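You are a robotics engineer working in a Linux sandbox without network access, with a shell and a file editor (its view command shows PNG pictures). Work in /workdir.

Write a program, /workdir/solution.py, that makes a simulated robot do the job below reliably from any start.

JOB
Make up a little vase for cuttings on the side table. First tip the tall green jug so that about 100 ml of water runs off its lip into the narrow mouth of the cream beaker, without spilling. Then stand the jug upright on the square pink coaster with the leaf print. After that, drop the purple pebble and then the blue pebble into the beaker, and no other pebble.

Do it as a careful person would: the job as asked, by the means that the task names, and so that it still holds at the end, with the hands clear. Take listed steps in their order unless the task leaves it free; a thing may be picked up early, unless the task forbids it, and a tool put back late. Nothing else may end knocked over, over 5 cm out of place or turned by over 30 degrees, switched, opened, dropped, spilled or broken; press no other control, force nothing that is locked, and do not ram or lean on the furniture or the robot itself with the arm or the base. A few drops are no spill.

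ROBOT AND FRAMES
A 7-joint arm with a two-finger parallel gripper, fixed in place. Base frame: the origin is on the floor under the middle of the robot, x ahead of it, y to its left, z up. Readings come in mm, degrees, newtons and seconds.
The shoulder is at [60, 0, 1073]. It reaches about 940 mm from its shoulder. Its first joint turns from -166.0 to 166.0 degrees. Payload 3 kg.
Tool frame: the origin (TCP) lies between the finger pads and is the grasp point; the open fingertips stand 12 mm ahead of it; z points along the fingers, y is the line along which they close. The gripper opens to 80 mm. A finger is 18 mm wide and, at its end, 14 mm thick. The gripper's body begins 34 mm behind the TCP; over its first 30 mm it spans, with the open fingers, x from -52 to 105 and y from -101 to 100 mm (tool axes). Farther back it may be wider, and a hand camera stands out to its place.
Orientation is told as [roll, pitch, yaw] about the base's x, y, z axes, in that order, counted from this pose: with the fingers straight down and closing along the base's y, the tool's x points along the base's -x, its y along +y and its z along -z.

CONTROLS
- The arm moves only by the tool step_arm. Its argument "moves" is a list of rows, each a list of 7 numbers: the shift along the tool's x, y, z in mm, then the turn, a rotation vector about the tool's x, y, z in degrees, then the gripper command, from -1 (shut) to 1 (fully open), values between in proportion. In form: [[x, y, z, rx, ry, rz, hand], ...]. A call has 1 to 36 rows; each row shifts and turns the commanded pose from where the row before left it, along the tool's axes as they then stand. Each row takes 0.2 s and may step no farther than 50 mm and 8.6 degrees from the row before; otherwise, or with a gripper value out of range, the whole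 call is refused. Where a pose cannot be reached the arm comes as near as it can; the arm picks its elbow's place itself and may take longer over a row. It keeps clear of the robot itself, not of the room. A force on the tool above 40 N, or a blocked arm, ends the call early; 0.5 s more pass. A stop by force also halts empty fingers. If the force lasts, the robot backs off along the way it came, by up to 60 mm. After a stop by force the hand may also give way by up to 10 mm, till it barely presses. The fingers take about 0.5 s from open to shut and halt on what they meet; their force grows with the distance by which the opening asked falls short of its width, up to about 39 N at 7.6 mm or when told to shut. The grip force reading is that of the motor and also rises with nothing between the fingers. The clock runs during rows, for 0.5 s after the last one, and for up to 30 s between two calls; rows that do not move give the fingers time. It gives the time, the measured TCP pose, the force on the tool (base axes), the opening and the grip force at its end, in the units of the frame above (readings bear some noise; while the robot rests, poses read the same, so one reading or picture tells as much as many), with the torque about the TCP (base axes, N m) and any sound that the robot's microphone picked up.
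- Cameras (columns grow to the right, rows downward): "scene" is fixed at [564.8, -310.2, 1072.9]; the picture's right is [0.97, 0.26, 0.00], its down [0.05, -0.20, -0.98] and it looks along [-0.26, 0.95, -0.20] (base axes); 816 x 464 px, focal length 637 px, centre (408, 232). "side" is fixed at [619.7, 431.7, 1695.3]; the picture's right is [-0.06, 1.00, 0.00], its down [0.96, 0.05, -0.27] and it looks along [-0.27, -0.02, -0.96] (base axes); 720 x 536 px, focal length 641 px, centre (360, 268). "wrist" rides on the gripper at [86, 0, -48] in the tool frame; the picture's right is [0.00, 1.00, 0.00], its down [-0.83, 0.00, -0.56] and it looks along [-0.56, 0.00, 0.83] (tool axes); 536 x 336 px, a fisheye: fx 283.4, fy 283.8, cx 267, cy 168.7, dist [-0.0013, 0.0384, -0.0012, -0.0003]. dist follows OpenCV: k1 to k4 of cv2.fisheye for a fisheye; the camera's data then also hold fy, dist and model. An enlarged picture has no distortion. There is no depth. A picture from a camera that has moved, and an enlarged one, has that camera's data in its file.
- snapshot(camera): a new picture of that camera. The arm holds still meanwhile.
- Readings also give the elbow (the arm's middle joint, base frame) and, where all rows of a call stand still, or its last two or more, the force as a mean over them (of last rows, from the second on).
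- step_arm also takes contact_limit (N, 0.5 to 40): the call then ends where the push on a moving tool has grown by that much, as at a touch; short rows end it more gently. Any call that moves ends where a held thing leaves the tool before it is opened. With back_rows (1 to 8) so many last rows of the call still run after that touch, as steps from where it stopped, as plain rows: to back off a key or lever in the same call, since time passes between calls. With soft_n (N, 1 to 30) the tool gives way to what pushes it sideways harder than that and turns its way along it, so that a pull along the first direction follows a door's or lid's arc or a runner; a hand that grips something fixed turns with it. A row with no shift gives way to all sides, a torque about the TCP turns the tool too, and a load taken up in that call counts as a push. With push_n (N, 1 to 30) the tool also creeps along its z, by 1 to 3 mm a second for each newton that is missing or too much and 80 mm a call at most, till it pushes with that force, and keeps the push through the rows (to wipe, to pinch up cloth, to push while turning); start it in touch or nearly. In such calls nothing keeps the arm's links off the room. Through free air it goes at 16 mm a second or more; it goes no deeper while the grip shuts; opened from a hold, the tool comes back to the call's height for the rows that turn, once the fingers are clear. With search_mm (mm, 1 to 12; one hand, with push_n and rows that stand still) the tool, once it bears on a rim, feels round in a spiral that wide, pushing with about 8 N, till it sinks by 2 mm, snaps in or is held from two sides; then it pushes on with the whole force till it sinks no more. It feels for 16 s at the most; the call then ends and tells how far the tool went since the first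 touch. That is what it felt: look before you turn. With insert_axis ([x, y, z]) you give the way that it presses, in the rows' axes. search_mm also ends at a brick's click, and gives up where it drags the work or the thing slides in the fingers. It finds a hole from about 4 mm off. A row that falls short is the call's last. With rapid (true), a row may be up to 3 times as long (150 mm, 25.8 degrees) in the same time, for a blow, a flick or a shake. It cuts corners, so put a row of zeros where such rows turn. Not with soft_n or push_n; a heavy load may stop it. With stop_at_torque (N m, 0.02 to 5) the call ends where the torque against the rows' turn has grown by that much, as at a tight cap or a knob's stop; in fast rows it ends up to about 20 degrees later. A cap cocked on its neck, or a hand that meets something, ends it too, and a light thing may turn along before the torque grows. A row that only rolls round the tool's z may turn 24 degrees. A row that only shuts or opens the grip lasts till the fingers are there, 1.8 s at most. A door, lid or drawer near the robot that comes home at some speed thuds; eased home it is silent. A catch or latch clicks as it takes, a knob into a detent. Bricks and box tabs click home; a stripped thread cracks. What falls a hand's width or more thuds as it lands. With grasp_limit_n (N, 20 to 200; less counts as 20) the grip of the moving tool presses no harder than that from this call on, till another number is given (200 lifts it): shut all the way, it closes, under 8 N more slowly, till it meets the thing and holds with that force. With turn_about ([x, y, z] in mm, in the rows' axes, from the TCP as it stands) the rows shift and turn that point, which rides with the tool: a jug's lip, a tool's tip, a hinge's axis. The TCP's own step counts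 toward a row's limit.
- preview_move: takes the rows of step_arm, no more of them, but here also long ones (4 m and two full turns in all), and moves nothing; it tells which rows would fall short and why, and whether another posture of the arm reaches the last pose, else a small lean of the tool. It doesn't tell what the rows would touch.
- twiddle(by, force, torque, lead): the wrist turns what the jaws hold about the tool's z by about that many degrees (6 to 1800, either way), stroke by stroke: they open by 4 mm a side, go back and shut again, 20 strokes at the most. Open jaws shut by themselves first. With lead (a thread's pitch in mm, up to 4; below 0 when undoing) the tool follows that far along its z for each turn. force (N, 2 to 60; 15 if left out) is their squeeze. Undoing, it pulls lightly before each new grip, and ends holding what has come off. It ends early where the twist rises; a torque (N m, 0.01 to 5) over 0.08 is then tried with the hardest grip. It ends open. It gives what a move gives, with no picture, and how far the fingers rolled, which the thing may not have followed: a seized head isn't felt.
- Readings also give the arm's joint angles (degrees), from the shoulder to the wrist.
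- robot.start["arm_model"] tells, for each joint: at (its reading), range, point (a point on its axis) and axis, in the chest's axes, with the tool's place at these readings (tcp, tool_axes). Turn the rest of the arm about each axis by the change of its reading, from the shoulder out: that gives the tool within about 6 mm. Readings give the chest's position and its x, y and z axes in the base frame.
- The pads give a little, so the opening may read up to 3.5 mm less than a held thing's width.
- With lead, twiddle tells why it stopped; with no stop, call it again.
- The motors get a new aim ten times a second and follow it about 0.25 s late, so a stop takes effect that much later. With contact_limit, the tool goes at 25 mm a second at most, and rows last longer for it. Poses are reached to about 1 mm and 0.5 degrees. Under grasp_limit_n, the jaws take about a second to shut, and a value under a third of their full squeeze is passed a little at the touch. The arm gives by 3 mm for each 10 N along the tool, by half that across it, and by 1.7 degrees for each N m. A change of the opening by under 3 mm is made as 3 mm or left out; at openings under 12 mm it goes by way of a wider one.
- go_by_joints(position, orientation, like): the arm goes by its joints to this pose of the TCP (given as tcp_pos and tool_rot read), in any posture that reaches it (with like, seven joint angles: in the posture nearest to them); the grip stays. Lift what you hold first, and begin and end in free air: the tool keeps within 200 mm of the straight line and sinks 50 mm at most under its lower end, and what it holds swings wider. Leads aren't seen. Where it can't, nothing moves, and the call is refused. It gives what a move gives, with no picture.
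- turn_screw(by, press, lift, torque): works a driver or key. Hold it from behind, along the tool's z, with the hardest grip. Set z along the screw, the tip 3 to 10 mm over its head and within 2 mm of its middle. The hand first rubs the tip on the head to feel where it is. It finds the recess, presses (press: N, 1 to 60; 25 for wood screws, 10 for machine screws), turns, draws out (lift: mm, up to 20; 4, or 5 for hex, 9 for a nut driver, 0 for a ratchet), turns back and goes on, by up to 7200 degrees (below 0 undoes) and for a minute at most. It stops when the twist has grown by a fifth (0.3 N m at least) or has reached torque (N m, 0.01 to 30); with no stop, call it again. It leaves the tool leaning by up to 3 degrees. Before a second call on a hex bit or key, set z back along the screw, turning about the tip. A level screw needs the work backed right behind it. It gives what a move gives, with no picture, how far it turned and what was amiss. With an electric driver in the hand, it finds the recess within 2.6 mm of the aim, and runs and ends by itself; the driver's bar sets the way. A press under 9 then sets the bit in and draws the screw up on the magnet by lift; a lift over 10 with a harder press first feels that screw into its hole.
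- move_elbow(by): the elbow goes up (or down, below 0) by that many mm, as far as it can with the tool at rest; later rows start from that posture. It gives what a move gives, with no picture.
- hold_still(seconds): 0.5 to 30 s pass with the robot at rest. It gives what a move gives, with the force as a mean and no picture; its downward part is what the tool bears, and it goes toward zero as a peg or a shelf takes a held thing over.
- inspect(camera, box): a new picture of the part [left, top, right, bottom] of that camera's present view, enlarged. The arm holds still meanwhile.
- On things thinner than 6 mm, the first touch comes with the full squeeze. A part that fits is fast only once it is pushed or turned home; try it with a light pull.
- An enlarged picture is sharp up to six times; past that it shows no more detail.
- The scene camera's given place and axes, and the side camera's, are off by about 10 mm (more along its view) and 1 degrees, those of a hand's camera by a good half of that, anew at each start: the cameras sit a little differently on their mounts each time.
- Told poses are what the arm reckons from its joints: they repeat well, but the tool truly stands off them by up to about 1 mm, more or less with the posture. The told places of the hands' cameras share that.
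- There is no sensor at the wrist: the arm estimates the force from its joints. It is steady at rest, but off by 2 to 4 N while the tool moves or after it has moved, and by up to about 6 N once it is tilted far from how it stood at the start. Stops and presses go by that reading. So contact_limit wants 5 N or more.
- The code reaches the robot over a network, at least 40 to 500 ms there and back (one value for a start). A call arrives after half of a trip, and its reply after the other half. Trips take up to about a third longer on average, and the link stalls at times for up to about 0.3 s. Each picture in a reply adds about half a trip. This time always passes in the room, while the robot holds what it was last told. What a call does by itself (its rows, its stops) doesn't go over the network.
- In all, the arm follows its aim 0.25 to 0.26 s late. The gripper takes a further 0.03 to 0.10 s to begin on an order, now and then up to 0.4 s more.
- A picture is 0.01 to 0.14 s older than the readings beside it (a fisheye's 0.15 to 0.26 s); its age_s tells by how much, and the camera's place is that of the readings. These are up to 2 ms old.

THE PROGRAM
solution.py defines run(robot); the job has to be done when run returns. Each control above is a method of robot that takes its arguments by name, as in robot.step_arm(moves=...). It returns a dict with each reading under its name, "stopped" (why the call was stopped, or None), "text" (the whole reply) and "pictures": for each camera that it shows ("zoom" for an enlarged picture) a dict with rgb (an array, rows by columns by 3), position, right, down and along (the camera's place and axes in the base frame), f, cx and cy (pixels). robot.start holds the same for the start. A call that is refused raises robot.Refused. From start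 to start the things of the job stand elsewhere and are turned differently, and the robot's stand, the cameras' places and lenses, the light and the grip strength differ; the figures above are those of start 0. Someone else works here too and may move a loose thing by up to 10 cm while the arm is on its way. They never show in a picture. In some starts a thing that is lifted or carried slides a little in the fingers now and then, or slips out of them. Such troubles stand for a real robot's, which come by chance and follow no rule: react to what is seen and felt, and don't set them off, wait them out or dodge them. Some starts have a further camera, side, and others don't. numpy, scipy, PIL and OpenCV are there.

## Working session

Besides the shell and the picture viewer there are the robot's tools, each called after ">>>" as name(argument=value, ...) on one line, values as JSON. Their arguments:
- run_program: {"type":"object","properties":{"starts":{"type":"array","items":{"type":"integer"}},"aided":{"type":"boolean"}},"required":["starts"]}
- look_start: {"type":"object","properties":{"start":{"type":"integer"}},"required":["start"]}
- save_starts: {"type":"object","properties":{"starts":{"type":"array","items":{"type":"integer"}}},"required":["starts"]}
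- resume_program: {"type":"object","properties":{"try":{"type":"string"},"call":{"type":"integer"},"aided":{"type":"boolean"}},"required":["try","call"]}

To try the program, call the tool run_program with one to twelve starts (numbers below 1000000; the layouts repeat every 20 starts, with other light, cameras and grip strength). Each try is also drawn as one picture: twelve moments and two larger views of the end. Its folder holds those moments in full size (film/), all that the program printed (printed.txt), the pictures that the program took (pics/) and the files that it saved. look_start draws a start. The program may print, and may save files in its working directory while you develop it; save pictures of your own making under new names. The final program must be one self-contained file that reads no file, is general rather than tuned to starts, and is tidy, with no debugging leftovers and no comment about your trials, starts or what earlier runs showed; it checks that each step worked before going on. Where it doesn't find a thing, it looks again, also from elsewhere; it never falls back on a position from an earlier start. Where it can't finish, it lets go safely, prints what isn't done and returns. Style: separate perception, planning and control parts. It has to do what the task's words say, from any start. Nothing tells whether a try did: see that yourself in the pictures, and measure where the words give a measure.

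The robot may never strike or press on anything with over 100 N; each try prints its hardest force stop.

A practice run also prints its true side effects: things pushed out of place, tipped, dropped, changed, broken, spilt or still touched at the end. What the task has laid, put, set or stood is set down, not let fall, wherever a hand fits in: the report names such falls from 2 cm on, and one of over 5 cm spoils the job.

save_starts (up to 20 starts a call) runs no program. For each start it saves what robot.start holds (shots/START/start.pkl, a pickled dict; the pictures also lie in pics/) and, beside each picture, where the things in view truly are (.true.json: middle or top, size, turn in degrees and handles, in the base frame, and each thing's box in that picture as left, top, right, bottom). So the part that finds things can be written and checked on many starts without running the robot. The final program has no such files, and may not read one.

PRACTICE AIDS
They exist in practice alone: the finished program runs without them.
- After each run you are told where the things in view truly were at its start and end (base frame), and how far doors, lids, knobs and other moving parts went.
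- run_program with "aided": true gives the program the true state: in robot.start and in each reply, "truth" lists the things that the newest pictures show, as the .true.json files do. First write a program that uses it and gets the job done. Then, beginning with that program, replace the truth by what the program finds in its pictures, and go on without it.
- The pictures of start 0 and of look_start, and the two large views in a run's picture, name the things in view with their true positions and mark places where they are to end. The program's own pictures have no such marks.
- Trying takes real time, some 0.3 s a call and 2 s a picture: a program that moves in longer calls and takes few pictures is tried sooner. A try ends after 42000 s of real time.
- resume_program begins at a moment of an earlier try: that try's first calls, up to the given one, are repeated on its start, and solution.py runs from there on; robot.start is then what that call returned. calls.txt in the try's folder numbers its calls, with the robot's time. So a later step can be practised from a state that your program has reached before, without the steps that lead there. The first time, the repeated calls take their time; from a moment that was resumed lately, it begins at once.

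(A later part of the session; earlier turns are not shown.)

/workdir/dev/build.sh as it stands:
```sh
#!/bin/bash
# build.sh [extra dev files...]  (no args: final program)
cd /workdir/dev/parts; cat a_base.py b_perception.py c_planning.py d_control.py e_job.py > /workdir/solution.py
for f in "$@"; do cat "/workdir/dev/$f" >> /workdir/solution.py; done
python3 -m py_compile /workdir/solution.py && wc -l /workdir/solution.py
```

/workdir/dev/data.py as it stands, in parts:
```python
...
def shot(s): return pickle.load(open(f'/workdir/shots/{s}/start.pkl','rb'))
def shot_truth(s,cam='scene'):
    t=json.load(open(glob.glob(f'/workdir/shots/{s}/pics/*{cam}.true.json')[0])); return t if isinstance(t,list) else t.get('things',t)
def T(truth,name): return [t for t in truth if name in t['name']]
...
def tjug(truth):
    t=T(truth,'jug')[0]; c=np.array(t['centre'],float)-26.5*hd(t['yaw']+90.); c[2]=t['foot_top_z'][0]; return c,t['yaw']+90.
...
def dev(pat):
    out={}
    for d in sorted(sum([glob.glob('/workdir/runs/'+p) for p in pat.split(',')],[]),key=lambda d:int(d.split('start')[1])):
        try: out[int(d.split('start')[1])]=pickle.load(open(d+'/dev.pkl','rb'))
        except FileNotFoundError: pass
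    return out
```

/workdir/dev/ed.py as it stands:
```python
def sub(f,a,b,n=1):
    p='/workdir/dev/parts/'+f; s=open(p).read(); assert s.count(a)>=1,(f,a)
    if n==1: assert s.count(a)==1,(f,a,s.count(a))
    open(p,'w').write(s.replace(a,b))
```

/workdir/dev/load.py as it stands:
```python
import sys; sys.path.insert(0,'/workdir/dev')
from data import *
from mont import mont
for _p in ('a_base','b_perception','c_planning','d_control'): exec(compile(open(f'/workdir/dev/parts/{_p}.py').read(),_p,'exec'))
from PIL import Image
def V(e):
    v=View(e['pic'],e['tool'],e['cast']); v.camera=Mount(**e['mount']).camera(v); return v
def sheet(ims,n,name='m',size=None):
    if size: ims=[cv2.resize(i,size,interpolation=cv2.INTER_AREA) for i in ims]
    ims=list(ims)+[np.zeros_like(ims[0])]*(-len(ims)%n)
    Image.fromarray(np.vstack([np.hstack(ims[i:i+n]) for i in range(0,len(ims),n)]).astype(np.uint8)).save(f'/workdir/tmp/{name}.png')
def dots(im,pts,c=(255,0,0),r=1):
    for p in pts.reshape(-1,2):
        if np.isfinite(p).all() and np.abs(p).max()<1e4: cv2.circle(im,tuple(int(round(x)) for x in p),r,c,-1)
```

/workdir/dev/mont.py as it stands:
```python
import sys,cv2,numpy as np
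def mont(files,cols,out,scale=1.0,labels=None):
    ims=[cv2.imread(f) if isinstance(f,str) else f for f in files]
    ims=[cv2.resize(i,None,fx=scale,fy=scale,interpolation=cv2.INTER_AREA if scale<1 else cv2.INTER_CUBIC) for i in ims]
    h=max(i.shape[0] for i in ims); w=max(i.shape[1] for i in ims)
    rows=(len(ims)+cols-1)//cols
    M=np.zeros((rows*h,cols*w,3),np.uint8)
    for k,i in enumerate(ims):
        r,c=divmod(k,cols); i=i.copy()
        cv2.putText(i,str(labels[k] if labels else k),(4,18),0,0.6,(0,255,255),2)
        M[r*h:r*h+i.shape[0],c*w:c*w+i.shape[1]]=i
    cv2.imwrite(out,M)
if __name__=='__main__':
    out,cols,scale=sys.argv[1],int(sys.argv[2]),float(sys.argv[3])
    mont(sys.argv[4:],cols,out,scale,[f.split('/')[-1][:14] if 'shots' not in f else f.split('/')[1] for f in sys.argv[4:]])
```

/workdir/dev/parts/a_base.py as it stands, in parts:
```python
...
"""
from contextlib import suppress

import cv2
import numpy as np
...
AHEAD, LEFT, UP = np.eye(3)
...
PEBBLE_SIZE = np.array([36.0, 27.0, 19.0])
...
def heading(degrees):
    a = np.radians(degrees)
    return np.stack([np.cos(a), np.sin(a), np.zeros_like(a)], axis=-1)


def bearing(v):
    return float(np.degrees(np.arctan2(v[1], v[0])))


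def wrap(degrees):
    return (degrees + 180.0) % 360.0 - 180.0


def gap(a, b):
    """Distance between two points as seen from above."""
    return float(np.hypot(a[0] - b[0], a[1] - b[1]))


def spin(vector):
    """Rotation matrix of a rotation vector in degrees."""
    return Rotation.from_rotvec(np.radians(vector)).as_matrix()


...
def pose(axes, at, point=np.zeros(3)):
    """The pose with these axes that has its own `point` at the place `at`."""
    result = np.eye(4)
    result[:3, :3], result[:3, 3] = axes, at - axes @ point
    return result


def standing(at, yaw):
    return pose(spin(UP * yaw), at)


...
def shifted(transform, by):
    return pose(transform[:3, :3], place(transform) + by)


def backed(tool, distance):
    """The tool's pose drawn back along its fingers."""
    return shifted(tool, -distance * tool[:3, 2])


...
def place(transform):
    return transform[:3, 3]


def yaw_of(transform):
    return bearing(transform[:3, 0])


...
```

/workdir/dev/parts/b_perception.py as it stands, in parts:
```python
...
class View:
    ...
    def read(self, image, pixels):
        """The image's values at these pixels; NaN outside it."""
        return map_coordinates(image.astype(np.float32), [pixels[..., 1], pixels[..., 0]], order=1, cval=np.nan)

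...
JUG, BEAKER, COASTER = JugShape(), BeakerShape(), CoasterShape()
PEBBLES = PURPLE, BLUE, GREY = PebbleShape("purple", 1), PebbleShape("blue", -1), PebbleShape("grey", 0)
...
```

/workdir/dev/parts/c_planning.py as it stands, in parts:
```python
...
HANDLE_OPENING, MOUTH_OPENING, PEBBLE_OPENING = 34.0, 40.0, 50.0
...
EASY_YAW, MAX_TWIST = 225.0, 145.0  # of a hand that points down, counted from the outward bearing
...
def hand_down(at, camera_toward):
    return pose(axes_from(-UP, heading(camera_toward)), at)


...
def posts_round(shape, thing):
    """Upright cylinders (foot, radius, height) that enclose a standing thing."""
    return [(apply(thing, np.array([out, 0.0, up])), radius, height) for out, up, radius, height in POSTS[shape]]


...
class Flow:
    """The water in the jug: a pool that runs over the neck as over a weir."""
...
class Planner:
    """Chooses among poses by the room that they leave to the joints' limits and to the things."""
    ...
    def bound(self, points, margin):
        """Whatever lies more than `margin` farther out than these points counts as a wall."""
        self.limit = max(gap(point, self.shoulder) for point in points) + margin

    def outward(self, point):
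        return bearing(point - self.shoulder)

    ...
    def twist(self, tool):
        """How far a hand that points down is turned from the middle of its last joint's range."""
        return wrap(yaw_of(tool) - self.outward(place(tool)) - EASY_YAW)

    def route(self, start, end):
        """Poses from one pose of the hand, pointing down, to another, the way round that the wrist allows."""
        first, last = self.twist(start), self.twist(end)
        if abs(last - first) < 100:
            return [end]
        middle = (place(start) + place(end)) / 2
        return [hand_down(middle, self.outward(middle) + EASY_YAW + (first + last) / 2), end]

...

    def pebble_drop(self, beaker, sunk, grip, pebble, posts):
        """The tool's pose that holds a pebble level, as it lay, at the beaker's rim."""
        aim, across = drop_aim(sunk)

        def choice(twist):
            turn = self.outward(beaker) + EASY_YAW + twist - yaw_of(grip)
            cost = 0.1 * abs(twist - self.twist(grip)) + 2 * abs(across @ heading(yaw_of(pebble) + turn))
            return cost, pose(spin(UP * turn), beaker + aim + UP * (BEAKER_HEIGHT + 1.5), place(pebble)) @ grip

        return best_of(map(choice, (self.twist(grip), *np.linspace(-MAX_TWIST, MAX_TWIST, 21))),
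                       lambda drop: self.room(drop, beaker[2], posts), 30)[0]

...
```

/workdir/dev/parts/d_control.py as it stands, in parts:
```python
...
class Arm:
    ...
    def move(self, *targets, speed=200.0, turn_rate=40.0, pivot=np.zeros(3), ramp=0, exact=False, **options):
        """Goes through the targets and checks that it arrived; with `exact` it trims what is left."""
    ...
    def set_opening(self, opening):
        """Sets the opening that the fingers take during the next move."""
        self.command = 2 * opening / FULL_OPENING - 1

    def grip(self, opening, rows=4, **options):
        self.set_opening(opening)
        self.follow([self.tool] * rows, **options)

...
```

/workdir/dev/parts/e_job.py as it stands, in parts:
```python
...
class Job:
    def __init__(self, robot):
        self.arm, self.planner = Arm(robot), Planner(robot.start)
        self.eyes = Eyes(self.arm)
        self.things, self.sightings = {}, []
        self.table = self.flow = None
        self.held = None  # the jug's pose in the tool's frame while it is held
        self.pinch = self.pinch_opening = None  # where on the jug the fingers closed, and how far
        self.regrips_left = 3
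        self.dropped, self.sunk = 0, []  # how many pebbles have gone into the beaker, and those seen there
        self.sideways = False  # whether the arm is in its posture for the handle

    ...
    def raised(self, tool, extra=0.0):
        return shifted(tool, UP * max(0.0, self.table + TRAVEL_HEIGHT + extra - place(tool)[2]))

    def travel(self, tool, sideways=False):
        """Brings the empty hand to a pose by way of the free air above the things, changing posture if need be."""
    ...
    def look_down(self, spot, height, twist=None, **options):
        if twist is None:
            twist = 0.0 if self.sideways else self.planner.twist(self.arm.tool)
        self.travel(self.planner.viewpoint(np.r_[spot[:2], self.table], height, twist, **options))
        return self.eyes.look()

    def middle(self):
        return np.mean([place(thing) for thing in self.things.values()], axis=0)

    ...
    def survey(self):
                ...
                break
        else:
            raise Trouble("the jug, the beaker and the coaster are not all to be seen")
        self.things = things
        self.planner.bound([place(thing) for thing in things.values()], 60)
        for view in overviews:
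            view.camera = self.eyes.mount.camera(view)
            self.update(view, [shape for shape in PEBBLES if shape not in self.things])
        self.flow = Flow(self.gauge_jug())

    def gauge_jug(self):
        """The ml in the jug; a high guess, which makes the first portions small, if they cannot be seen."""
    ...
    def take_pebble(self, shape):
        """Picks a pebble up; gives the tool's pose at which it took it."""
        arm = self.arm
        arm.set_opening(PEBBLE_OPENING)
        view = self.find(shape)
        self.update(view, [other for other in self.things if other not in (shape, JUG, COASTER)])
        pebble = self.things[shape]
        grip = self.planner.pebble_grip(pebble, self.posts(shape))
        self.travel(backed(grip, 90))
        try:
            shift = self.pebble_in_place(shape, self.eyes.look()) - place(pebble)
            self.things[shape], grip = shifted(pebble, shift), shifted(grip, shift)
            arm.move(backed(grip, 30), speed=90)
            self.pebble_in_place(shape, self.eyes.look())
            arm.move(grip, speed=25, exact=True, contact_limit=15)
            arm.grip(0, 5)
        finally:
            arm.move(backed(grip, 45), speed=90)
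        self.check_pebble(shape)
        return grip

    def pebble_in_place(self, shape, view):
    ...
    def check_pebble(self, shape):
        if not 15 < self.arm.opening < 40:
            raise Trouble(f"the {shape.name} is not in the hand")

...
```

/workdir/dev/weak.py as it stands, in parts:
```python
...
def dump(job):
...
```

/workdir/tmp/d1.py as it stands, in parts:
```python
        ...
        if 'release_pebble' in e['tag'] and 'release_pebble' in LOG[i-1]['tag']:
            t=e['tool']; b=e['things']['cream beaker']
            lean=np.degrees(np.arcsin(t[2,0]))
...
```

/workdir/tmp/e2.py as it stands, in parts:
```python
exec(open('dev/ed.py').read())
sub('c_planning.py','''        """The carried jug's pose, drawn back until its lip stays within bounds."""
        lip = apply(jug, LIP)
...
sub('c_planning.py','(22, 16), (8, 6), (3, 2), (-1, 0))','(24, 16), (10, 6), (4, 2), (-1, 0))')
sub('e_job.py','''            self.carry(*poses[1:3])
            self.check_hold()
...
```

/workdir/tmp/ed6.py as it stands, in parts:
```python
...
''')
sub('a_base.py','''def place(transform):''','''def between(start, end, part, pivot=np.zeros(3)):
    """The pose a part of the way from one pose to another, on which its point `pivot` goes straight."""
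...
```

View /workdir/runs/101_start408/film.png

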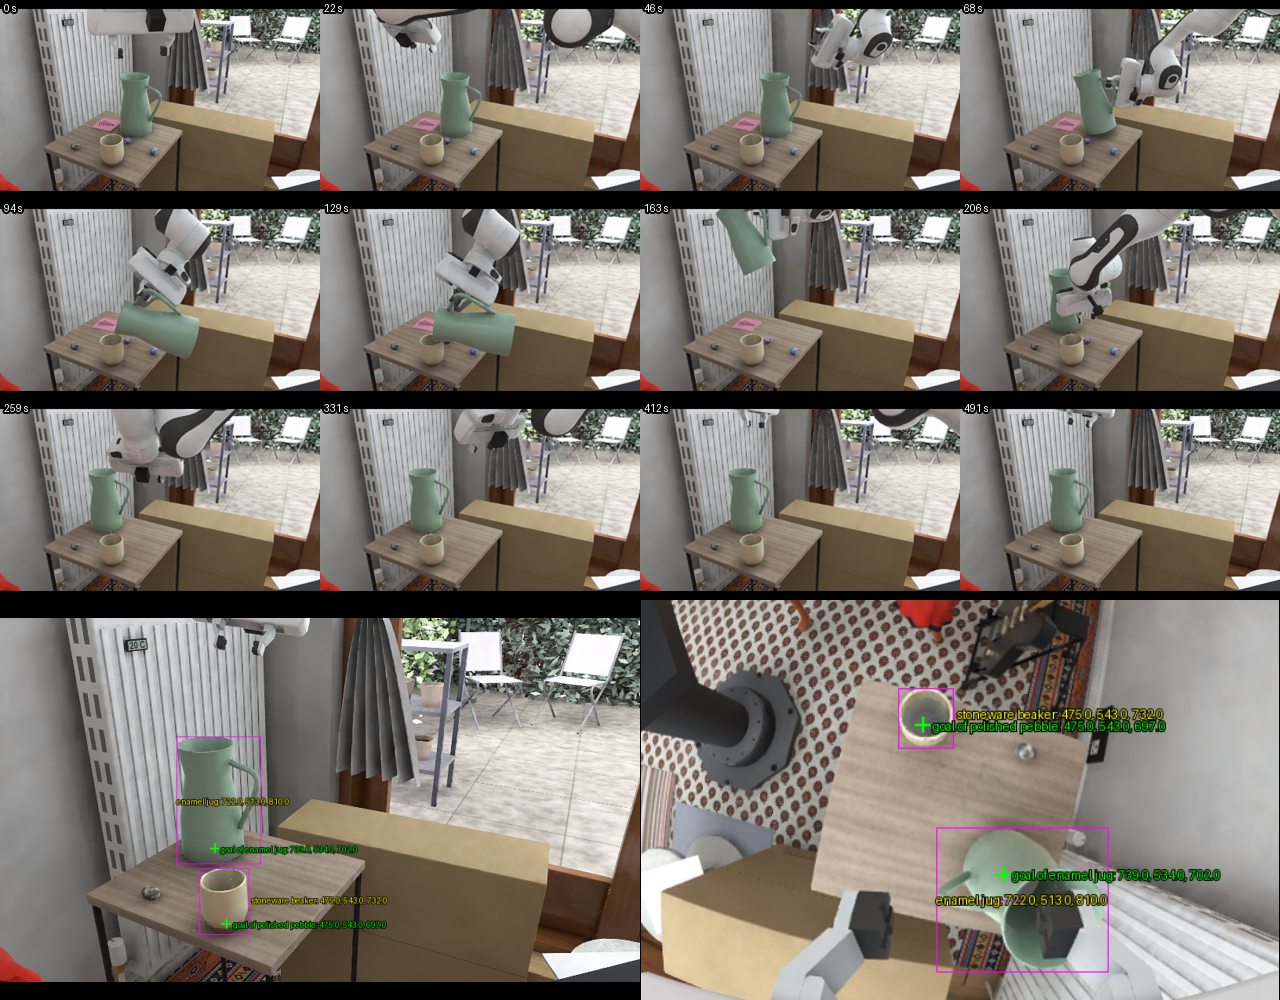

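```bash
cd /workdir && cat > tmp/b6.py <<'E'
exec(open('dev/load.py').read())
import pickle
SH={s.name:s for s in (JUG,BEAKER,COASTER,*PEBBLES)}
cases=[]
for pat in ('054*','055*','101*'):
  for s,(L,N) in dev(pat).items():
    for i,e in enumerate(L[:-1]):
        if e['tag'].endswith('take_pebble') and L[i-1]['tag'].endswith('find'):
            g=backed(e['tool'],-90)
            nm=min((k for k in e['things'] if 'pebble' in k),key=lambda k:gap(place(e['things'][k]),place(g)))
            cases.append((s,nm,e['things'],e['tool'],e['q']))
pickle.dump(cases,open('tmp/picks.pkl','wb'))
print(len(cases))
E
python3 tmp/b6.py; cat > tmp/b7.py <<'E'
exec(open('dev/load.py').read())
import pickle
SH={s.name:s for s in (JUG,BEAKER,COASTER,*PEBBLES)}
for s,nm,things,tool,q in pickle.load(open('tmp/picks.pkl','rb')):
    pl=Planner(shot(s%20)); th={SH[k]:v for k,v in things.items()}
    pl.bound([place(th[k]) for k in (JUG,BEAKER,COASTER)],60)
    peb=th[SH[nm]]; posts=[p for k,v in th.items() if k is not SH[nm] for p in posts_round(k,v)]
    table=place(peb)[2]; easy=pl.outward(place(peb))+EASY_YAW
    used=(bearing(tool[:3,1])-90-yaw_of(peb)+90)%180-90
    if abs(used)<7: continue
    def room(turn,lean):
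        if abs(wrap(yaw_of(peb)+turn-easy))>MAX_TWIST: return -99
        axes = hand_down(UP, yaw_of(peb) + turn)[:3, :3] @ spin(LEFT * lean)
        lowest = 12 * np.cos(np.radians(lean)) + 9 * abs(np.sin(np.radians(lean)))
        t=pose(axes, place(peb) + UP * (lowest + 2.5) - 5 * axes[:, 2] * [1, 1, 0])
        return min(pl.room(backed(t, b), table, posts, PEBBLE_OPENING) for b in (0, 50, 100))
    row=[]
    for turns in ((0,180),(90,270)):
        row.append(' '.join('%3.0f'%max(room(t,l) for t in turns) for l in (0,16,-16,24,-24,32,45)))
    print(s,nm[:4],'%3.0f'%used,'|',' | '.join(row))
E
python3 tmp/b7.py
```

```text
82
40 blue  45 |  -6  -5  -2  -3   2  -0   5 |  40  17  40  21  17  37  34
43 purp  15 |  13  27  27  32  17  28   5 |  32  19  40  21  17  11 -12
44 purp  45 | -25 -24 -24 -17 -17  -9   1 |   1 -15  21 -20  17 -20 -25
44 purp -15 |  16  15  15  16  16  17  20 |  20  14  40  19  17   8 -16
45 purp -45 |  -7 -14   5  -9  -9 -20 -25 | -25 -25 -25 -25 -25 -34 -91
45 blue  15 |  16  40  -6  30 -16  16  -9 |  23  32  32  37  17  40  34
47 blue -30 |  -4   9   9  15  15  -3 -20 |  36  15  19   6 -99  -5 -21
48 purp  15 |   6   7 -25  -3 -25 -15 -99 |  15  -4  -4 -14 -14 -20 -25
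48 blue -30 |   3   8   8  12  12  16   9 |  40  26  40  13  17  -4 -21
56 purp -45 | -25 -25 -25 -22 -22 -99 -99 | -16  -6 -20 -18 -26 -20 -22
56 purp -30 | -24 -25 -25 -25 -25 -25 -163 |   7  -3  -9 -14 -25 -20 -22
56 purp -30 | -23 -25 -25 -25 -25 -25 -162 |   7  -2 -10 -12 -25 -20 -22
56 blue -30 |   1  -9  13 -12  17 -14 -14 |  40  20  40  23  17  18   2
57 purp  75 | -11   4   4   9   9   6  -9 |  15   8  16  -1  16  -8 -22
301 blue  75 | -25 -15 -15 -20 -20 -25 -14 |  17  -4  37 -20  17 -25 -99
306 purp -15 |  11  13   5  19  -5   8 -16 |   2 -25  16 -21  15 -99 -99
310 blue  30 | -19 -12 -21  -7 -99  -2   7 |  27   4 -26   9 -26  16   3
312 blue  15 |   7  -2  -2  10  -6  12 -11 | -12 -13 -25 -99 -25 -99 -99
313 blue  75 |   1 -16 -16 -24 -24 -25 -164 | -23  -5  -5  -1  -1   4  12
316 purp  60 | -25 -25 -17 -25 -10 -99 -99 | -26  -4 -23 -15 -26 -20 -22
316 blue -30 |   1  -9  13 -12  17 -14 -15 |  40  20  40  23  17  19   4
323 purp  15 |  13  27  27  32  17  28   5 |  31  19  40  21  17  11 -12
400 blue -30 |  -6  -6  -1  -4   3  -1   4 |  40  17  40  21  17  37  34
400 blue  90 | -25 -25 -23 -25 -15 -25 -25 | -20 -14 -11  -5  -1   2  10
404 purp  45 | -25 -24 -24 -17 -17  -9   1 |   1 -15  21 -20  17 -20 -25
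405 purp -45 |  -7 -14   5 -10 -10 -20 -25 | -25 -25 -25 -25 -25 -35 -91
405 blue  15 |  18  40  -7  29 -17  15 -10 |  22  31  31  36  17  40  34
406 purp -15 |  11  15   5  20  -5   8 -16 |   3 -25  15 -21  15 -99 -99
406 blue  15 | -12 -20   3 -22  12 -25 -99 | -25  -9  -9  -1  -1   1   1
407 blue -30 |  -3  10  10  16  16  -4 -20 |  36  16  18   7 -99  -4 -21
408 purp  90 |   2   3 -25  -5 -25 -18 -99 |  17  -3  -3 -13 -13 -20 -25
408 blue -30 |   3   8   8  12  12  16   9 |  40  26  40  13  17  -4 -21
410 blue  30 | -20 -13 -20  -8 -99  -2   6 |  27   4 -26   9 -26  14   3
417 purp  90 |   6   4   4   3   3   2  -1 |  27  19  28  23  17 -19 -25
417 purp  60 | -25 -25 -25 -25 -25 -25 -25 | -20 -14  -4  -5   7   2 -102
419 purp -15 |   7  14  14  19  17  10 -136 |  40  29  40  32  17  40  34
```

```bash
cd /workdir && cat dev/exp3.py; python3 - <<'E'
import json
t=json.load(open('/workdir/shots/8/pics/000_side.true.json'))
print([x for x in t['things'] if 'pebble' in x['name']][0])
E
```

```text
# dev: dry drops of a pebble on the table (layout 6)
VARS=eval(open('/workdir/dev/expvar.txt').read())
def run(robot):
    import pickle
    job=Job(robot); arm=job.arm; P=job.planner; job.table=690.
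    def truth(): return robot.snapshot(camera='wrist')['truth']
    def near(at): return min((t for t in truth() if 'pebble' in t['name']),key=lambda t:gap(t['centre'],at))
    cur=dict(centre=[384,529,699],yaw=82,tilt=0); home=np.array([490,625.,690])
    posts=posts_round(JUG,standing(np.array([506.6,406.9,690]),43))+posts_round(BEAKER,standing(np.array([344,610.,690]),0))
    arm.set_opening(50); res={}; rec=[]; first=True; names=list(VARS); fails=0; k=0
    while k<int(open('/workdir/dev/expn.txt').read()) and fails<4:
        v=names[k%len(names)]; o=dict(dict(h=83,up=0,skew=0,pitch=0,roll=0,op=10,x=0),**VARS[v])
        try:
            p=standing(np.array([*cur['centre'][:2],690.]),cur['yaw'])
            gs=[hand_down(place(p)+UP*(14.5+o['up'])+heading(cur['yaw']+a)*o['x'],cur['yaw']+o['skew']+a) for a in (0,180)]
            g=max(gs,key=lambda g:P.room(g,690,posts,50)-0.05*abs(P.twist(g)))
            test=P.room(g,690,posts,50)>8 and not first
            if not test: g=P.pebble_grip(p,posts)
            if first: job.travel(backed(g,90))
            else: arm.set_opening(50); arm.move(*P.route(arm.tool,shifted(backed(g,40),UP*60)),backed(g,40))
            arm.move(g,speed=60,exact=True); arm.grip(0,3); first=False
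            ds=[pose(spin(UP*(P.outward(home)+EASY_YAW+tw-yaw_of(g))),home+UP*(o['h'] if test else 3),place(p))@g for tw in range(-120,121,30)]
            d=max(ds,key=lambda d:min(25,P.room(d,690,posts,50))-0.05*abs(P.twist(d)-P.twist(g)))
            if test: d=d@pose(spin(LEFT*o['pitch']+AHEAD*o['roll']),np.array([0,0,5.]),np.array([0,0,5.]))
            top=shifted(d,UP*max(0,800-place(d)[2])); up=shifted(g,UP*95)
            arm.move(up,*P.route(up,top),d,speed=120,turn_rate=42,exact=True)
            w=arm.opening; a=near(home)
            arm.grip(min(80,w+o['op']),2); arm.rest(0.8)
        except Trouble as e:
            fails+=1; test=False; arm.grip(50); arm.move(shifted(arm.tool,UP*40))
        cur=near(home)
        if test: res.setdefault(v,[]).append('%d'%gap(cur['centre'],a['centre'])); rec.append((v,w,a,cur,arm.tool)); k+=1
        if gap(cur['centre'],home)>110 or cur['centre'][2]>701: break
    pickle.dump(rec,open('rec.pkl','wb')); print(len(rec),fails)
    arm.move(job.raised(arm.tool))
{'name': 'polished pebble', 'centre': [577.0, 478.0, 699.0], 'size': [36.0, 27.0, 19.0], 'yaw': -65.0, 'tilt': 0, 'foot_top_z': [690.0, 709.0], 'box': [300, 310, 319, 334]}
```

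```bash
cd /workdir && cat > dev/exp4.py <<'E'
# dev: how soundly does each grip angle hold a pebble (aided, dry)
def run(robot):
    import pickle
    job=Job(robot); arm=job.arm; P=job.planner; job.table=690.
    tr=robot.start['truth']; TT=lambda n,tr=tr:[t for t in tr if n in t['name']]
    def std(t): return standing(np.array([*t['centre'][:2],690.]),t['yaw'])
    j=TT('jug')[0]; jug=standing(np.array([*j['centre'][:2],690.])-26.5*heading(j['yaw']+90.),j['yaw']+90.)
    bk=std(TT('beaker')[0]); co=std(TT('coaster')[0]); P.bound([place(jug),place(bk),place(co)],60)
    view=job.look_down((place(jug)+place(bk))/2,480); tr=robot.snapshot(camera='wrist')['truth']
    pebs=[std(t) for t in TT('pebble',tr)]
    base=posts_round(JUG,jug)+posts_round(BEAKER,bk)
    def roominess(at,posts): return np.mean([np.clip(P.room(hand_down(at+UP*14.5,P.outward(at)+EASY_YAW+t),690,posts,50),0,15) for t in range(-120,121,30)])
    k=max(range(len(pebs)),key=lambda k:roominess(place(pebs[k]),base)); p=pebs.pop(k)
    posts=base+[q for b in pebs for q in posts_round(BLUE,b)]
    res={t:[] for t in (0,15,30,45,75,90)}; first=True; lost=0
    for n in range(18):
        def options(turn):
            gs=[hand_down(place(p)+UP*14.5,yaw_of(p)+a) for a in (turn,-turn,180+turn,180-turn)]
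            gs=[g for g in gs if abs(P.twist(g))<140 and P.room(g,690,posts,50)>5]
            return min(gs,key=lambda g:abs(P.twist(g)-P.twist(arm.tool))) if gs else None
        for turn in sorted(res,key=lambda t:len(res[t])*(2.5 if t==0 else 1)-0.1*(t==90)):
            g=options(turn)
            if g is not None: break
        else: break
        arm.set_opening(50)
        try:
            if first: job.travel(backed(g,90)); first=False
            else: arm.move(shifted(arm.tool,UP*100),*P.route(shifted(arm.tool,UP*100),backed(g,100)))
            arm.move(backed(g,20)); arm.move(g,speed=50,exact=True); arm.grip(0,5); w0=arm.opening
        except Trouble as e: print('no grip',str(e)[:40]); break
        try:
            arm.move(backed(g,45),speed=90); arm.move(backed(g,90),speed=120); arm.move(backed(g,50),backed(g,90),speed=120); w1=arm.opening
            arm.move(backed(g,1),speed=90); res[turn].append('%.1f'%(w1-w0))
        except Trouble as e: res[turn].append('LOST@%d'%n)
        arm.grip(50); arm.move(backed(g,60))
        ts=[t for t in TT('pebble',robot.snapshot(camera='wrist')['truth']) if gap(t['centre'],place(p))<130 and all(gap(t['centre'],place(b))>10 for b in pebs) and t['centre'][2]>690]
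        if not ts: break
        p=std(ts[0])
    print('F',arm.readings['gripper_force'],*['%d:%s'%(t,','.join(r)) for t,r in res.items()])
    arm.move(job.raised(arm.tool))
E
dev/build.sh exp4.py
```

```text
1675 /workdir/solution.py
```

>>> run_program(starts=[400,405,408,418,310,43,410,402], aided=true)

```text
start 400: the program ran to its end; ended at 53 s after 36 calls; force stops 0; side effects: my stone on the floor; picture: runs/102_start400/film.png
truly, at the start (base frame, mm): enamel jug middle [512.0, 413.0, 805.0], turned 135.0 degrees; stoneware beaker middle [415.0, 521.0, 732.0], turned 84.0 degrees; printed coaster middle [647.0, 566.0, 692.0], turned -70.0 degrees; polished pebble middle [340.0, 421.0, 699.0], turned -94.0 degrees; polished pebble middle [286.0, 482.0, 699.0], turned 102.0 degrees
truly, at the end (base frame, mm): enamel jug middle [512.0, 413.0, 805.0], turned 135.0 degrees; stoneware beaker middle [415.0, 521.0, 732.0], turned 83.0 degrees; printed coaster middle [647.0, 566.0, 692.0], turned -70.0 degrees; polished pebble middle [340.0, 421.0, 699.0], turned -94.0 degrees; polished pebble middle [19.0, 462.0, 14.0], turned -37.0 degrees; polished pebble middle [460.0, 672.0, 699.0], turned -135.0 degrees; side table middle [489.0, 517.0, 347.0], turned -135.0 degrees
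F 0.1 0: 15: 30:0.0 45:LOST@2 75: 90:0.0

start 405: the program crashed; ended at 270 s after 205 calls; force stops 0; side effects: none; picture: runs/102_start405/film.png
truly, at the start (base frame, mm): enamel jug middle [461.0, 220.0, 805.0], turned 135.0 degrees; stoneware beaker middle [358.0, 421.0, 732.0], turned -144.0 degrees; printed coaster middle [597.0, 334.0, 692.0], turned 132.0 degrees; polished pebble middle [417.0, 359.0, 699.0], turned -55.0 degrees; polished pebble middle [276.0, 284.0, 699.0], turned 47.0 degrees; polished pebble middle [409.0, 479.0, 699.0], turned -135.0 degrees
truly, at the end (base frame, mm): enamel jug middle [461.0, 220.0, 805.0], turned 135.0 degrees; stoneware beaker middle [358.0, 421.0, 732.0], turned -144.0 degrees; printed coaster middle [597.0, 334.0, 692.0], turned 132.0 degrees; polished pebble middle [417.0, 359.0, 699.0], turned -55.0 degrees; polished pebble middle [243.0, 258.0, 699.0], turned -8.0 degrees; side table middle [437.0, 324.0, 347.0], turned -135.0 degrees; polished pebble middle [409.0, 479.0, 699.0], turned -135.0 degrees
F 0.0 0:LOST@1,0.0 15:0.0,0.0,-0.3,0.0 30:0.0,0.0,0.0,0.0 45:LOST@4,0.0,-0.3,0.0 75:0.0,0.0,0.0 90:0.0
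Traceback (most recent call last):
  File "solution.py", line 1675, in run
    arm.move(job.raised(arm.tool))
    ~~~~~~~~^^^^^^^^^^^^^^^^^^^^^^
  File "solution.py", line 1065, in move
    raise FellShort("the arm fell short of its aim")
<run_path>.FellShort: the arm fell short of its aim

start 408: the program ran to its end; ended at 48 s after 27 calls; force stops 0; side effects: none; picture: runs/102_start408/film.png
truly, at the start (base frame, mm): enamel jug middle [644.0, 404.0, 805.0], turned 135.0 degrees; stoneware beaker middle [475.0, 543.0, 732.0], turned -115.0 degrees; printed coaster middle [739.0, 534.0, 692.0], turned 142.0 degrees; polished pebble middle [577.0, 478.0, 699.0], turned -65.0 degrees; polished pebble middle [484.0, 400.0, 699.0], turned -2.0 degrees
truly, at the end (base frame, mm): enamel jug middle [644.0, 404.0, 805.0], turned 135.0 degrees; stoneware beaker middle [475.0, 543.0, 732.0], turned -115.0 degrees; printed coaster middle [739.0, 534.0, 692.0], turned 142.0 degrees; polished pebble middle [577.0, 478.0, 699.0], turned -65.0 degrees; polished pebble middle [563.0, 346.0, 699.0], turned -8.0 degrees; polished pebble middle [593.0, 663.0, 699.0], turned -135.0 degrees; side table middle [621.0, 508.0, 347.0], turned -135.0 degrees
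F 0.0 0: 15:0.0 30: 45: 75: 90:0.0

start 418: the program ran to its end; ended at 260 s after 175 calls; force stops 0; side effects: my stone on the floor; picture: runs/102_start418/film.png
truly, at the start (base frame, mm): enamel jug middle [509.0, 330.0, 805.0], turned -133.0 degrees; stoneware beaker middle [464.0, 509.0, 732.0], turned -50.0 degrees; printed coaster middle [614.0, 504.0, 692.0], turned 42.0 degrees; polished pebble middle [363.0, 403.0, 699.0], turned -172.0 degrees; polished pebble middle [288.0, 435.0, 699.0], turned -94.0 degrees
truly, at the end (base frame, mm): enamel jug middle [509.0, 330.0, 805.0], turned -133.0 degrees; stoneware beaker middle [464.0, 509.0, 732.0], turned -50.0 degrees; printed coaster middle [614.0, 504.0, 692.0], turned 42.0 degrees; polished pebble middle [363.0, 403.0, 699.0], turned -172.0 degrees; polished pebble middle [431.0, 216.0, 14.0], turned -63.0 degrees; polished pebble middle [477.0, 619.0, 699.0], turned -135.0 degrees; side table middle [505.0, 463.0, 347.0], turned -135.0 degrees
F 0.0 0:0.0 15:LOST@2,-0.2,0.0 30:-6.4,LOST@8,0.0 45:0.0,0.0,-0.4 75:0.0,0.0,LOST@15 90:0.0,-0.2,0.0

start 310: the program ran to its end; ended at 204 s after 124 calls; force stops 0; side effects: my stone tipped; my stone on the floor; my stone was pushed out of place; my stone was dropped, not set down; picture: runs/102_start310/film.png
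truly, at the start (base frame, mm): enamel jug middle [495.0, 254.0, 805.0], turned 135.0 degrees; stoneware beaker middle [366.0, 310.0, 732.0], turned -39.0 degrees; printed coaster middle [665.0, 375.0, 692.0], turned -6.0 degrees; polished pebble middle [419.0, 148.0, 699.0], turned -76.0 degrees; polished pebble middle [246.0, 327.0, 699.0], turned -93.0 degrees
truly, at the end (base frame, mm): enamel jug middle [495.0, 254.0, 805.0], turned 135.0 degrees; stoneware beaker middle [366.0, 310.0, 732.0], turned -39.0 degrees; printed coaster middle [665.0, 375.0, 692.0], turned -6.0 degrees; polished pebble middle [419.0, 148.0, 699.0], turned -76.0 degrees; polished pebble middle [246.0, 327.0, 699.0], turned -93.0 degrees; side table middle [471.0, 358.0, 347.0], turned -135.0 degrees
F 0.1 0:0.0 15:LOST@2,0.0 30:0.0,0.0 45:0.0,0.0 75:0.0,LOST@10 90:0.0,0.0

start 43: the program ran to its end; ended at 24 s after 17 calls; force stops 0; side effects: none; picture: runs/102_start43/film.png
truly, at the start (base frame, mm): enamel jug middle [693.0, -5.0, 805.0], turned 90.0 degrees; stoneware beaker middle [743.0, 200.0, 732.0], turned -44.0 degrees; printed coaster middle [887.0, 135.0, 692.0], turned -87.0 degrees; polished pebble middle [649.0, 95.0, 699.0], turned -22.0 degrees; polished pebble middle [640.0, 220.0, 699.0], turned 23.0 degrees
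truly, at the end (base frame, mm): enamel jug middle [693.0, -5.0, 805.0], turned 90.0 degrees; stoneware beaker middle [743.0, 200.0, 732.0], turned -44.0 degrees; printed coaster middle [887.0, 135.0, 692.0], turned -87.0 degrees; polished pebble middle [649.0, 95.0, 699.0], turned -22.0 degrees; polished pebble middle [675.0, 165.0, 699.0], turned 20.0 degrees; polished pebble middle [840.0, 215.0, 699.0], turned -180.0 degrees; side table middle [750.0, 85.0, 347.0], turned -180.0 degrees
F 0.1 0:0.0 15: 30: 45: 75: 90:

start 410: the program ran to its end; ended at 323 s after 205 calls; force stops 0; side effects: none; picture: runs/102_start410/film.png
truly, at the start (base frame, mm): enamel jug middle [495.0, 254.0, 805.0], turned 135.0 degrees; stoneware beaker middle [366.0, 310.0, 732.0], turned -39.0 degrees; printed coaster middle [665.0, 375.0, 692.0], turned -6.0 degrees; polished pebble middle [419.0, 148.0, 699.0], turned -76.0 degrees; polished pebble middle [246.0, 327.0, 699.0], turned -93.0 degrees; polished pebble middle [443.0, 513.0, 699.0], turned -135.0 degrees
truly, at the end (base frame, mm): enamel jug middle [495.0, 254.0, 805.0], turned 135.0 degrees; stoneware beaker middle [366.0, 310.0, 732.0], turned -39.0 degrees; printed coaster middle [665.0, 375.0, 692.0], turned -6.0 degrees; polished pebble middle [419.0, 148.0, 699.0], turned -76.0 degrees; polished pebble middle [255.0, 339.0, 699.0], turned -104.0 degrees; polished pebble middle [443.0, 513.0, 699.0], turned -135.0 degrees; side table middle [471.0, 358.0, 347.0], turned -135.0 degrees
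F 0.1 0: 15: 30:0.0,0.0,0.0,0.0 45:0.0,0.0,0.0,0.0,0.0 75:0.0,0.0,0.0,0.0 90:0.0,0.0,0.0,0.0,0.0

start 402: the program ran to its end; ended at 284 s after 204 calls; force stops 0; side effects: none; picture: runs/102_start402/film.png
truly, at the start (base frame, mm): enamel jug middle [546.0, 364.0, 805.0], turned 135.0 degrees; stoneware beaker middle [451.0, 486.0, 732.0], turned 99.0 degrees; printed coaster middle [657.0, 520.0, 692.0], turned -28.0 degrees; polished pebble middle [386.0, 407.0, 699.0], turned -89.0 degrees; polished pebble middle [352.0, 460.0, 699.0], turned -138.0 degrees
truly, at the end (base frame, mm): enamel jug middle [546.0, 364.0, 805.0], turned 135.0 degrees; stoneware beaker middle [451.0, 486.0, 732.0], turned 99.0 degrees; printed coaster middle [657.0, 520.0, 692.0], turned -28.0 degrees; polished pebble middle [383.0, 419.0, 699.0], turned -99.0 degrees; polished pebble middle [352.0, 460.0, 699.0], turned -138.0 degrees; polished pebble middle [494.0, 623.0, 699.0], turned -135.0 degrees; side table middle [523.0, 467.0, 347.0], turned -135.0 degrees
F 0.1 0:0.0,0.0,0.0,0.0,0.0,0.0,0.0,0.0,0.0,0.0 15:0.0,0.0,0.0,0.0,0.0,0.0,0.0 30:0.0 45: 75: 90:
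```

```bash
cd /workdir; cat > tmp/b8.py <<'E'
exec(open('dev/load.py').read())
import pickle
cases=pickle.load(open('tmp/picks.pkl','rb'))
for a,b in zip(cases,cases[1:]):
    if a[0]==b[0] and a[1]==b[1]: print(a[0],a[1][:4],np.round(place(a[2][a[1]])[:2]),np.round(place(b[2][b[1]])[:2]-place(a[2][a[1]])[:2]),'beaker',np.round(place(a[2]['cream beaker'])[:2]-place(a[2][a[1]])[:2]))
for s in range(20):
    tr=sum([shot_truth(s,c) for c in ('side','scene')],[])
    tb=T(tr,'table')
    if not tb: print(s,'no table'); continue
    tb=tb[0]; c=np.array(tb['centre'],float); R=spin(UP*tb['yaw']); half=np.array(tb['size'][:2])/2
    def edge(p): return int((half-np.abs(((np.r_[p[:2],0]-c)@R)[:2])).min())
    names={}
    for t in tr:
        if 'table' not in t['name']: names.setdefault((t['name'][-6:],tuple(t['centre'][:2])),t)
    print(s,half,[(k[0].strip()[:3],edge(np.array(k[1]))) for k in names])
E
python3 tmp/b8.py
```

```text
43 purp [650.  95.] [ -1. -49.] beaker [ 93. 104.]
44 purp [393. 405.] [ 35. -63.] beaker [19. 92.]
51 blue [311. 435.] [ 52. -42.] beaker [88. 86.]
56 purp [573. 422.] [-2. -0.] beaker [-98.  52.]
56 purp [571. 421.] [ 1. -1.] beaker [-97.  53.]
58 blue [288. 434.] [ 68. -35.] beaker [176.  76.]
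316 blue [369. 396.] [ 97. -10.] beaker [106.  79.]
400 blue [285. 483.] [74. 15.] beaker [129.  38.]
405 purp [418. 359.] [-46. -11.] beaker [-60.  62.]
405 blue [276. 285.] [10. 14.] beaker [ 81. 137.]
406 blue [385. 529.] [-79.  16.] beaker [-41.  80.]
409 purp [502. 341.] [ 36. -57.] beaker [-32. 164.]
417 purp [385. 426.] [-46.  65.] beaker [ -2. 119.]
418 purp [362. 402.] [  0. -16.] beaker [101. 106.]
0 no table
1 no table
2 no table
3 no table
4 no table
5 no table
6 no table
7 no table
8 no table
9 no table
10 no table
11 no table
12 no table
13 no table
14 no table
15 no table
16 no table
17 no table
18 no table
19 no table
```

```bash
cd /workdir && cat > tmp/b9.py <<'E'
exec(open('dev/load.py').read())
import pickle
L,N=dev('054_start40*')[40]
for e in L:
    t=T(e['truth'] or [],'table')
    if t: print(t[0]); break
SH={s.name:s for s in (JUG,BEAKER,COASTER,*PEBBLES)}
half=np.array(t[0]['size'][:2])/2
seen=set(); out={}
for s,nm,things,tool,q in pickle.load(open('tmp/picks.pkl','rb')):
    yaw=-180 if s%20==3 else -135
    g=things['grey pebble']; 
    if s%20 not in out:
        R=spin(UP*(yaw+135)); c=place(g)+R@np.array([29,-155,0]); out[s%20]=(c,yaw)
        th=things
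        def edge(p): return int((half-np.abs(((p-c)@spin(UP*yaw))[:2])).min())
        print(s%20,np.round(c[:2]),round(yaw_of(g)%180),{k[:4]:edge(place(v)) for k,v in th.items()},np.round(np.mean([place(v) for v in th.values()],axis=0)-c)[:2])
pickle.dump((out,half),open('tmp/tables.pkl','wb'))
E
python3 tmp/b9.py
```

```text
{'name': 'side table', 'centre': [489.0, 517.0, 347.0], 'size': [400.0, 360.0, 685.0], 'yaw': -135.0, 'tilt': 0, 'foot_top_z': [5.0, 690.0]}
0 [487. 514.] 56 {'pink': 50, 'crea': 124, 'gree': 51, 'purp': 28, 'blue': 34, 'grey': 49} [-22.  23.]
3 [750.  85.] 14 {'pink': 62, 'crea': 64, 'gree': 62, 'purp': 99, 'blue': 44, 'grey': 49} [25. 82.]
4 [466. 426.] 32 {'pink': 80, 'crea': 91, 'gree': 79, 'purp': 133, 'blue': 12, 'grey': 49} [-17.  37.]
5 [438. 324.] 60 {'pink': 74, 'crea': 54, 'gree': 74, 'purp': 141, 'blue': 57, 'grey': 49} [ 4. 44.]
7 [ 261. -164.] 44 {'pink': -394, 'gree': -394, 'crea': -254, 'purp': -97, 'blue': -167, 'grey': 49} [111. 454.]
8 [620. 506.] 59 {'gree': 95, 'pink': 97, 'crea': 51, 'purp': 148, 'blue': 27, 'grey': 49} [-20.  18.]
9 [570. 386.] 59 {'pink': 65, 'gree': 64, 'crea': 25, 'purp': 120, 'blue': 42, 'grey': 49} [-33.  70.]
11 [479. 507.] 48 {'pink': 57, 'crea': 112, 'gree': 56, 'purp': 127, 'blue': 29, 'grey': 49} [-0. 50.]
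16 [597. 411.] 61 {'pink': 57, 'crea': 49, 'gree': 56, 'purp': 156, 'blue': 27, 'grey': 49} [-22.  58.]
17 [508. 466.] 58 {'pink': 73, 'gree': 73, 'crea': 34, 'purp': 85, 'blue': 139, 'grey': 49} [-8. 40.]
18 [505. 462.] 47 {'pink': 93, 'crea': 117, 'gree': 94, 'purp': 57, 'blue': 26, 'grey': 49} [-35.  33.]
1 [487. 453.] 58 {'pink': 0, 'crea': 75, 'gree': -2, 'purp': 73, 'blue': 146, 'grey': 49} [ 8. 89.]
2 [362. 398.] 32 {'pink': -95, 'crea': 73, 'gree': -96, 'purp': 168, 'blue': 129, 'grey': 49} [111.  93.]
6 [497. 562.] 60 {'pink': 52, 'crea': 38, 'gree': 51, 'purp': 160, 'blue': 96, 'grey': 49} [-22.  61.]
10 [473. 356.] 71 {'pink': 51, 'crea': 91, 'gree': 51, 'blue': 20, 'grey': 49, 'purp': 15} [ -4. -16.]
12 [602. 558.] 57 {'gree': 99, 'pink': 100, 'crea': 39, 'purp': 51, 'blue': 154, 'grey': 49} [-24.  57.]
13 [644. 415.] 60 {'pink': 58, 'gree': 58, 'crea': 80, 'purp': 28, 'blue': 151, 'grey': 49} [-28.  37.]
14 [505. 554.] 58 {'pink': 37, 'crea': 125, 'gree': 39, 'purp': 25, 'blue': 29, 'grey': 49} [-2. 30.]
15 [485. 371.] 57 {'pink': 54, 'crea': 141, 'gree': 54, 'purp': 87, 'blue': 29, 'grey': 49} [-7. 26.]
19 [483. 508.] 57 {'pink': 45, 'crea': 133, 'gree': 44, 'purp': 19, 'blue': 28, 'grey': 49} [-31.  55.]
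```

```bash
cd /workdir && cat > tmp/e3.py <<'E'
exec(open('dev/ed.py').read())
sub('c_planning.py','''    def pebble_drop(self,''','''    def draw_in(self, grip, middle, posts):
        """Poses that draw a gripped pebble, just off the table, away from its edge as far as there is room."""
        def room(tool):
            pebble = min(gap(place(tool), foot) - radius for foot, radius, _ in posts) - PEBBLE_SIZE[0] / 2
            hand = (self.room(backed(tool, back), middle[2], posts, PEBBLE_OPENING) for back in (0, 60))
            return min(pebble - 15, *hand)

        start = shifted(grip, UP * 4)
        needed, ends = min(12.0, room(start)), [start]
        for aside in (0, -25, 25, -50, 50):
            way = heading(bearing(middle - place(grip)) + aside)
            ends += takewhile(lambda tool: room(tool) >= needed, (shifted(start, way * mm) for mm in range(15, 91, 15)))
        return start, min(ends, key=lambda tool: max(80.0, gap(place(tool), middle)))

    def pebble_drop(self,''')
sub('a_base.py','from contextlib import suppress\n','from contextlib import suppress\nfrom itertools import takewhile\n')
sub('e_job.py','''        self.table = self.flow = None
''','''        self.table = self.table_middle = self.flow = None
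''')
sub('e_job.py','''        self.flow = Flow(self.gauge_jug())
''','''        self.table_middle = self.middle()
        self.flow = Flow(self.gauge_jug())
''')
sub('e_job.py','''            arm.grip(0, 5)
        finally:
            arm.move(backed(grip, 45), speed=90)
''','''            arm.grip(0, 5)
            self.check_pebble(shape)
            arm.move(*self.planner.draw_in(grip, self.table_middle, self.posts(shape)), speed=60)
        finally:
            arm.move(backed(arm.tool, 45), speed=90)
''')
E
python3 tmp/e3.py; cat > tmp/b10.py <<'E'
exec(open('dev/load.py').read())
import pickle,time
SH={s.name:s for s in (JUG,BEAKER,COASTER,*PEBBLES)}
half=np.array([200,180.]); seen=set(); R=[]
for s,nm,things,tool,q in pickle.load(open('tmp/picks.pkl','rb')):
    tr=sum([shot_truth(s%20,c) for c in ('side','scene')],[])
    yaw=-180 if s%20==3 else -135
    g=[t for t in T(tr,'pebble') if t['yaw']==yaw]
    c=(np.array(g[0]['centre'],float) if g else place(things['grey pebble']))+spin(UP*(yaw+135))@np.array([29,-155,0])
    def edge(p): return int((half-np.abs(((p-c)@spin(UP*yaw))[:2])).min())
    pts={tuple(t['centre'][:2]) for t in tr if 'jug' not in t['name']}|{tuple(tjug(tr)[0][:2])}
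    if not g: pts.add(tuple(place(things['grey pebble'])[:2]))
    mid=np.r_[np.mean(list(pts),axis=0),690]
    pl=Planner(shot(s%20)); th={SH[k]:v for k,v in things.items()}
    pl.bound([place(th[k]) for k in (JUG,BEAKER,COASTER)],60)
    peb=th[SH[nm]]; posts=[p for k,v in th.items() if k is not SH[nm] for p in posts_round(k,v)]
    key=(s%20,nm,tuple(np.round(place(peb)[:2]/20)))
    if key in seen: continue
    seen.add(key)
    t0=time.time(); a,b=pl.draw_in(backed(tool,-90),mid,posts)
    R.append((edge(place(a)),edge(place(b)),int(gap(place(a),place(b))),s,nm[:4],round(time.time()-t0,1)))
for r in sorted(R): print('%d>%d(%d) %d%s %.1fs'%r,end=' | ')
E
python3 tmp/b10.py
```

```text
5>80(75) 302blue 0.1s | 16>74(74) 310purp 0.2s | 18>29(15) 310blue 0.1s | 20>76(59) 419purp 0.1s | 23>72(89) 58blue 0.2s | 26>86(59) 314purp 0.3s | 27>43(29) 314blue 0.1s | 27>80(90) 40purp 0.1s | 28>101(75) 313purp 0.2s | 28>103(75) 48blue 0.2s | 29>52(29) 315blue 0.1s | 29>71(44) 419blue 0.1s | 30>71(89) 51blue 0.1s | 32>44(15) 40blue 0.1s | 36>80(45) 51blue 0.1s | 40>83(90) 417purp 0.1s | 43>93(60) 49blue 0.2s | 45>97(89) 43blue 0.1s | 46>85(60) 418purp 0.1s | 48>92(44) 58blue 0.2s | 50>50(0) 47purp 0.1s | 50>50(0) 312purp 0.1s | 51>64(90) 406blue 0.1s | 56>86(29) 58purp 0.1s | 58>124(90) 45blue 0.2s | 73>117(44) 301purp 0.2s | 73>134(90) 405blue 0.2s | 84>84(0) 57purp 0.0s | 84>98(14) 315purp 0.1s | 90>167(90) 44blue 0.3s | 93>145(59) 56blue 0.2s | 94>102(14) 44purp 0.1s | 97>112(15) 306blue 0.2s | 97>113(45) 43purp 0.2s | 100>110(45) 43purp 0.1s | 103>153(75) 409purp 0.2s | 118>118(0) 405purp 0.1s | 119>119(0) 47blue 0.2s | 119>119(0) 301blue 0.1s | 119>132(15) 49purp 0.2s | 120>120(0) 407blue 0.2s | 127>127(0) 51purp 0.0s | 131>131(0) 44purp 0.1s | 138>138(0) 57blue 0.2s | 141>141(0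) 45purp 0.1s | 149>149(0) 48purp 0.1s | 149>149(0) 313blue 0.1s | 155>155(0) 312blue 0.1s | 156>156(0) 56purp 0.1s | 159>159(0) 306purp 0.1s | 162>162(0) 400blue 0.0s | 167>143(30) 302purp 0.1s | 168>168(0) 316blue 0.1s | 
```

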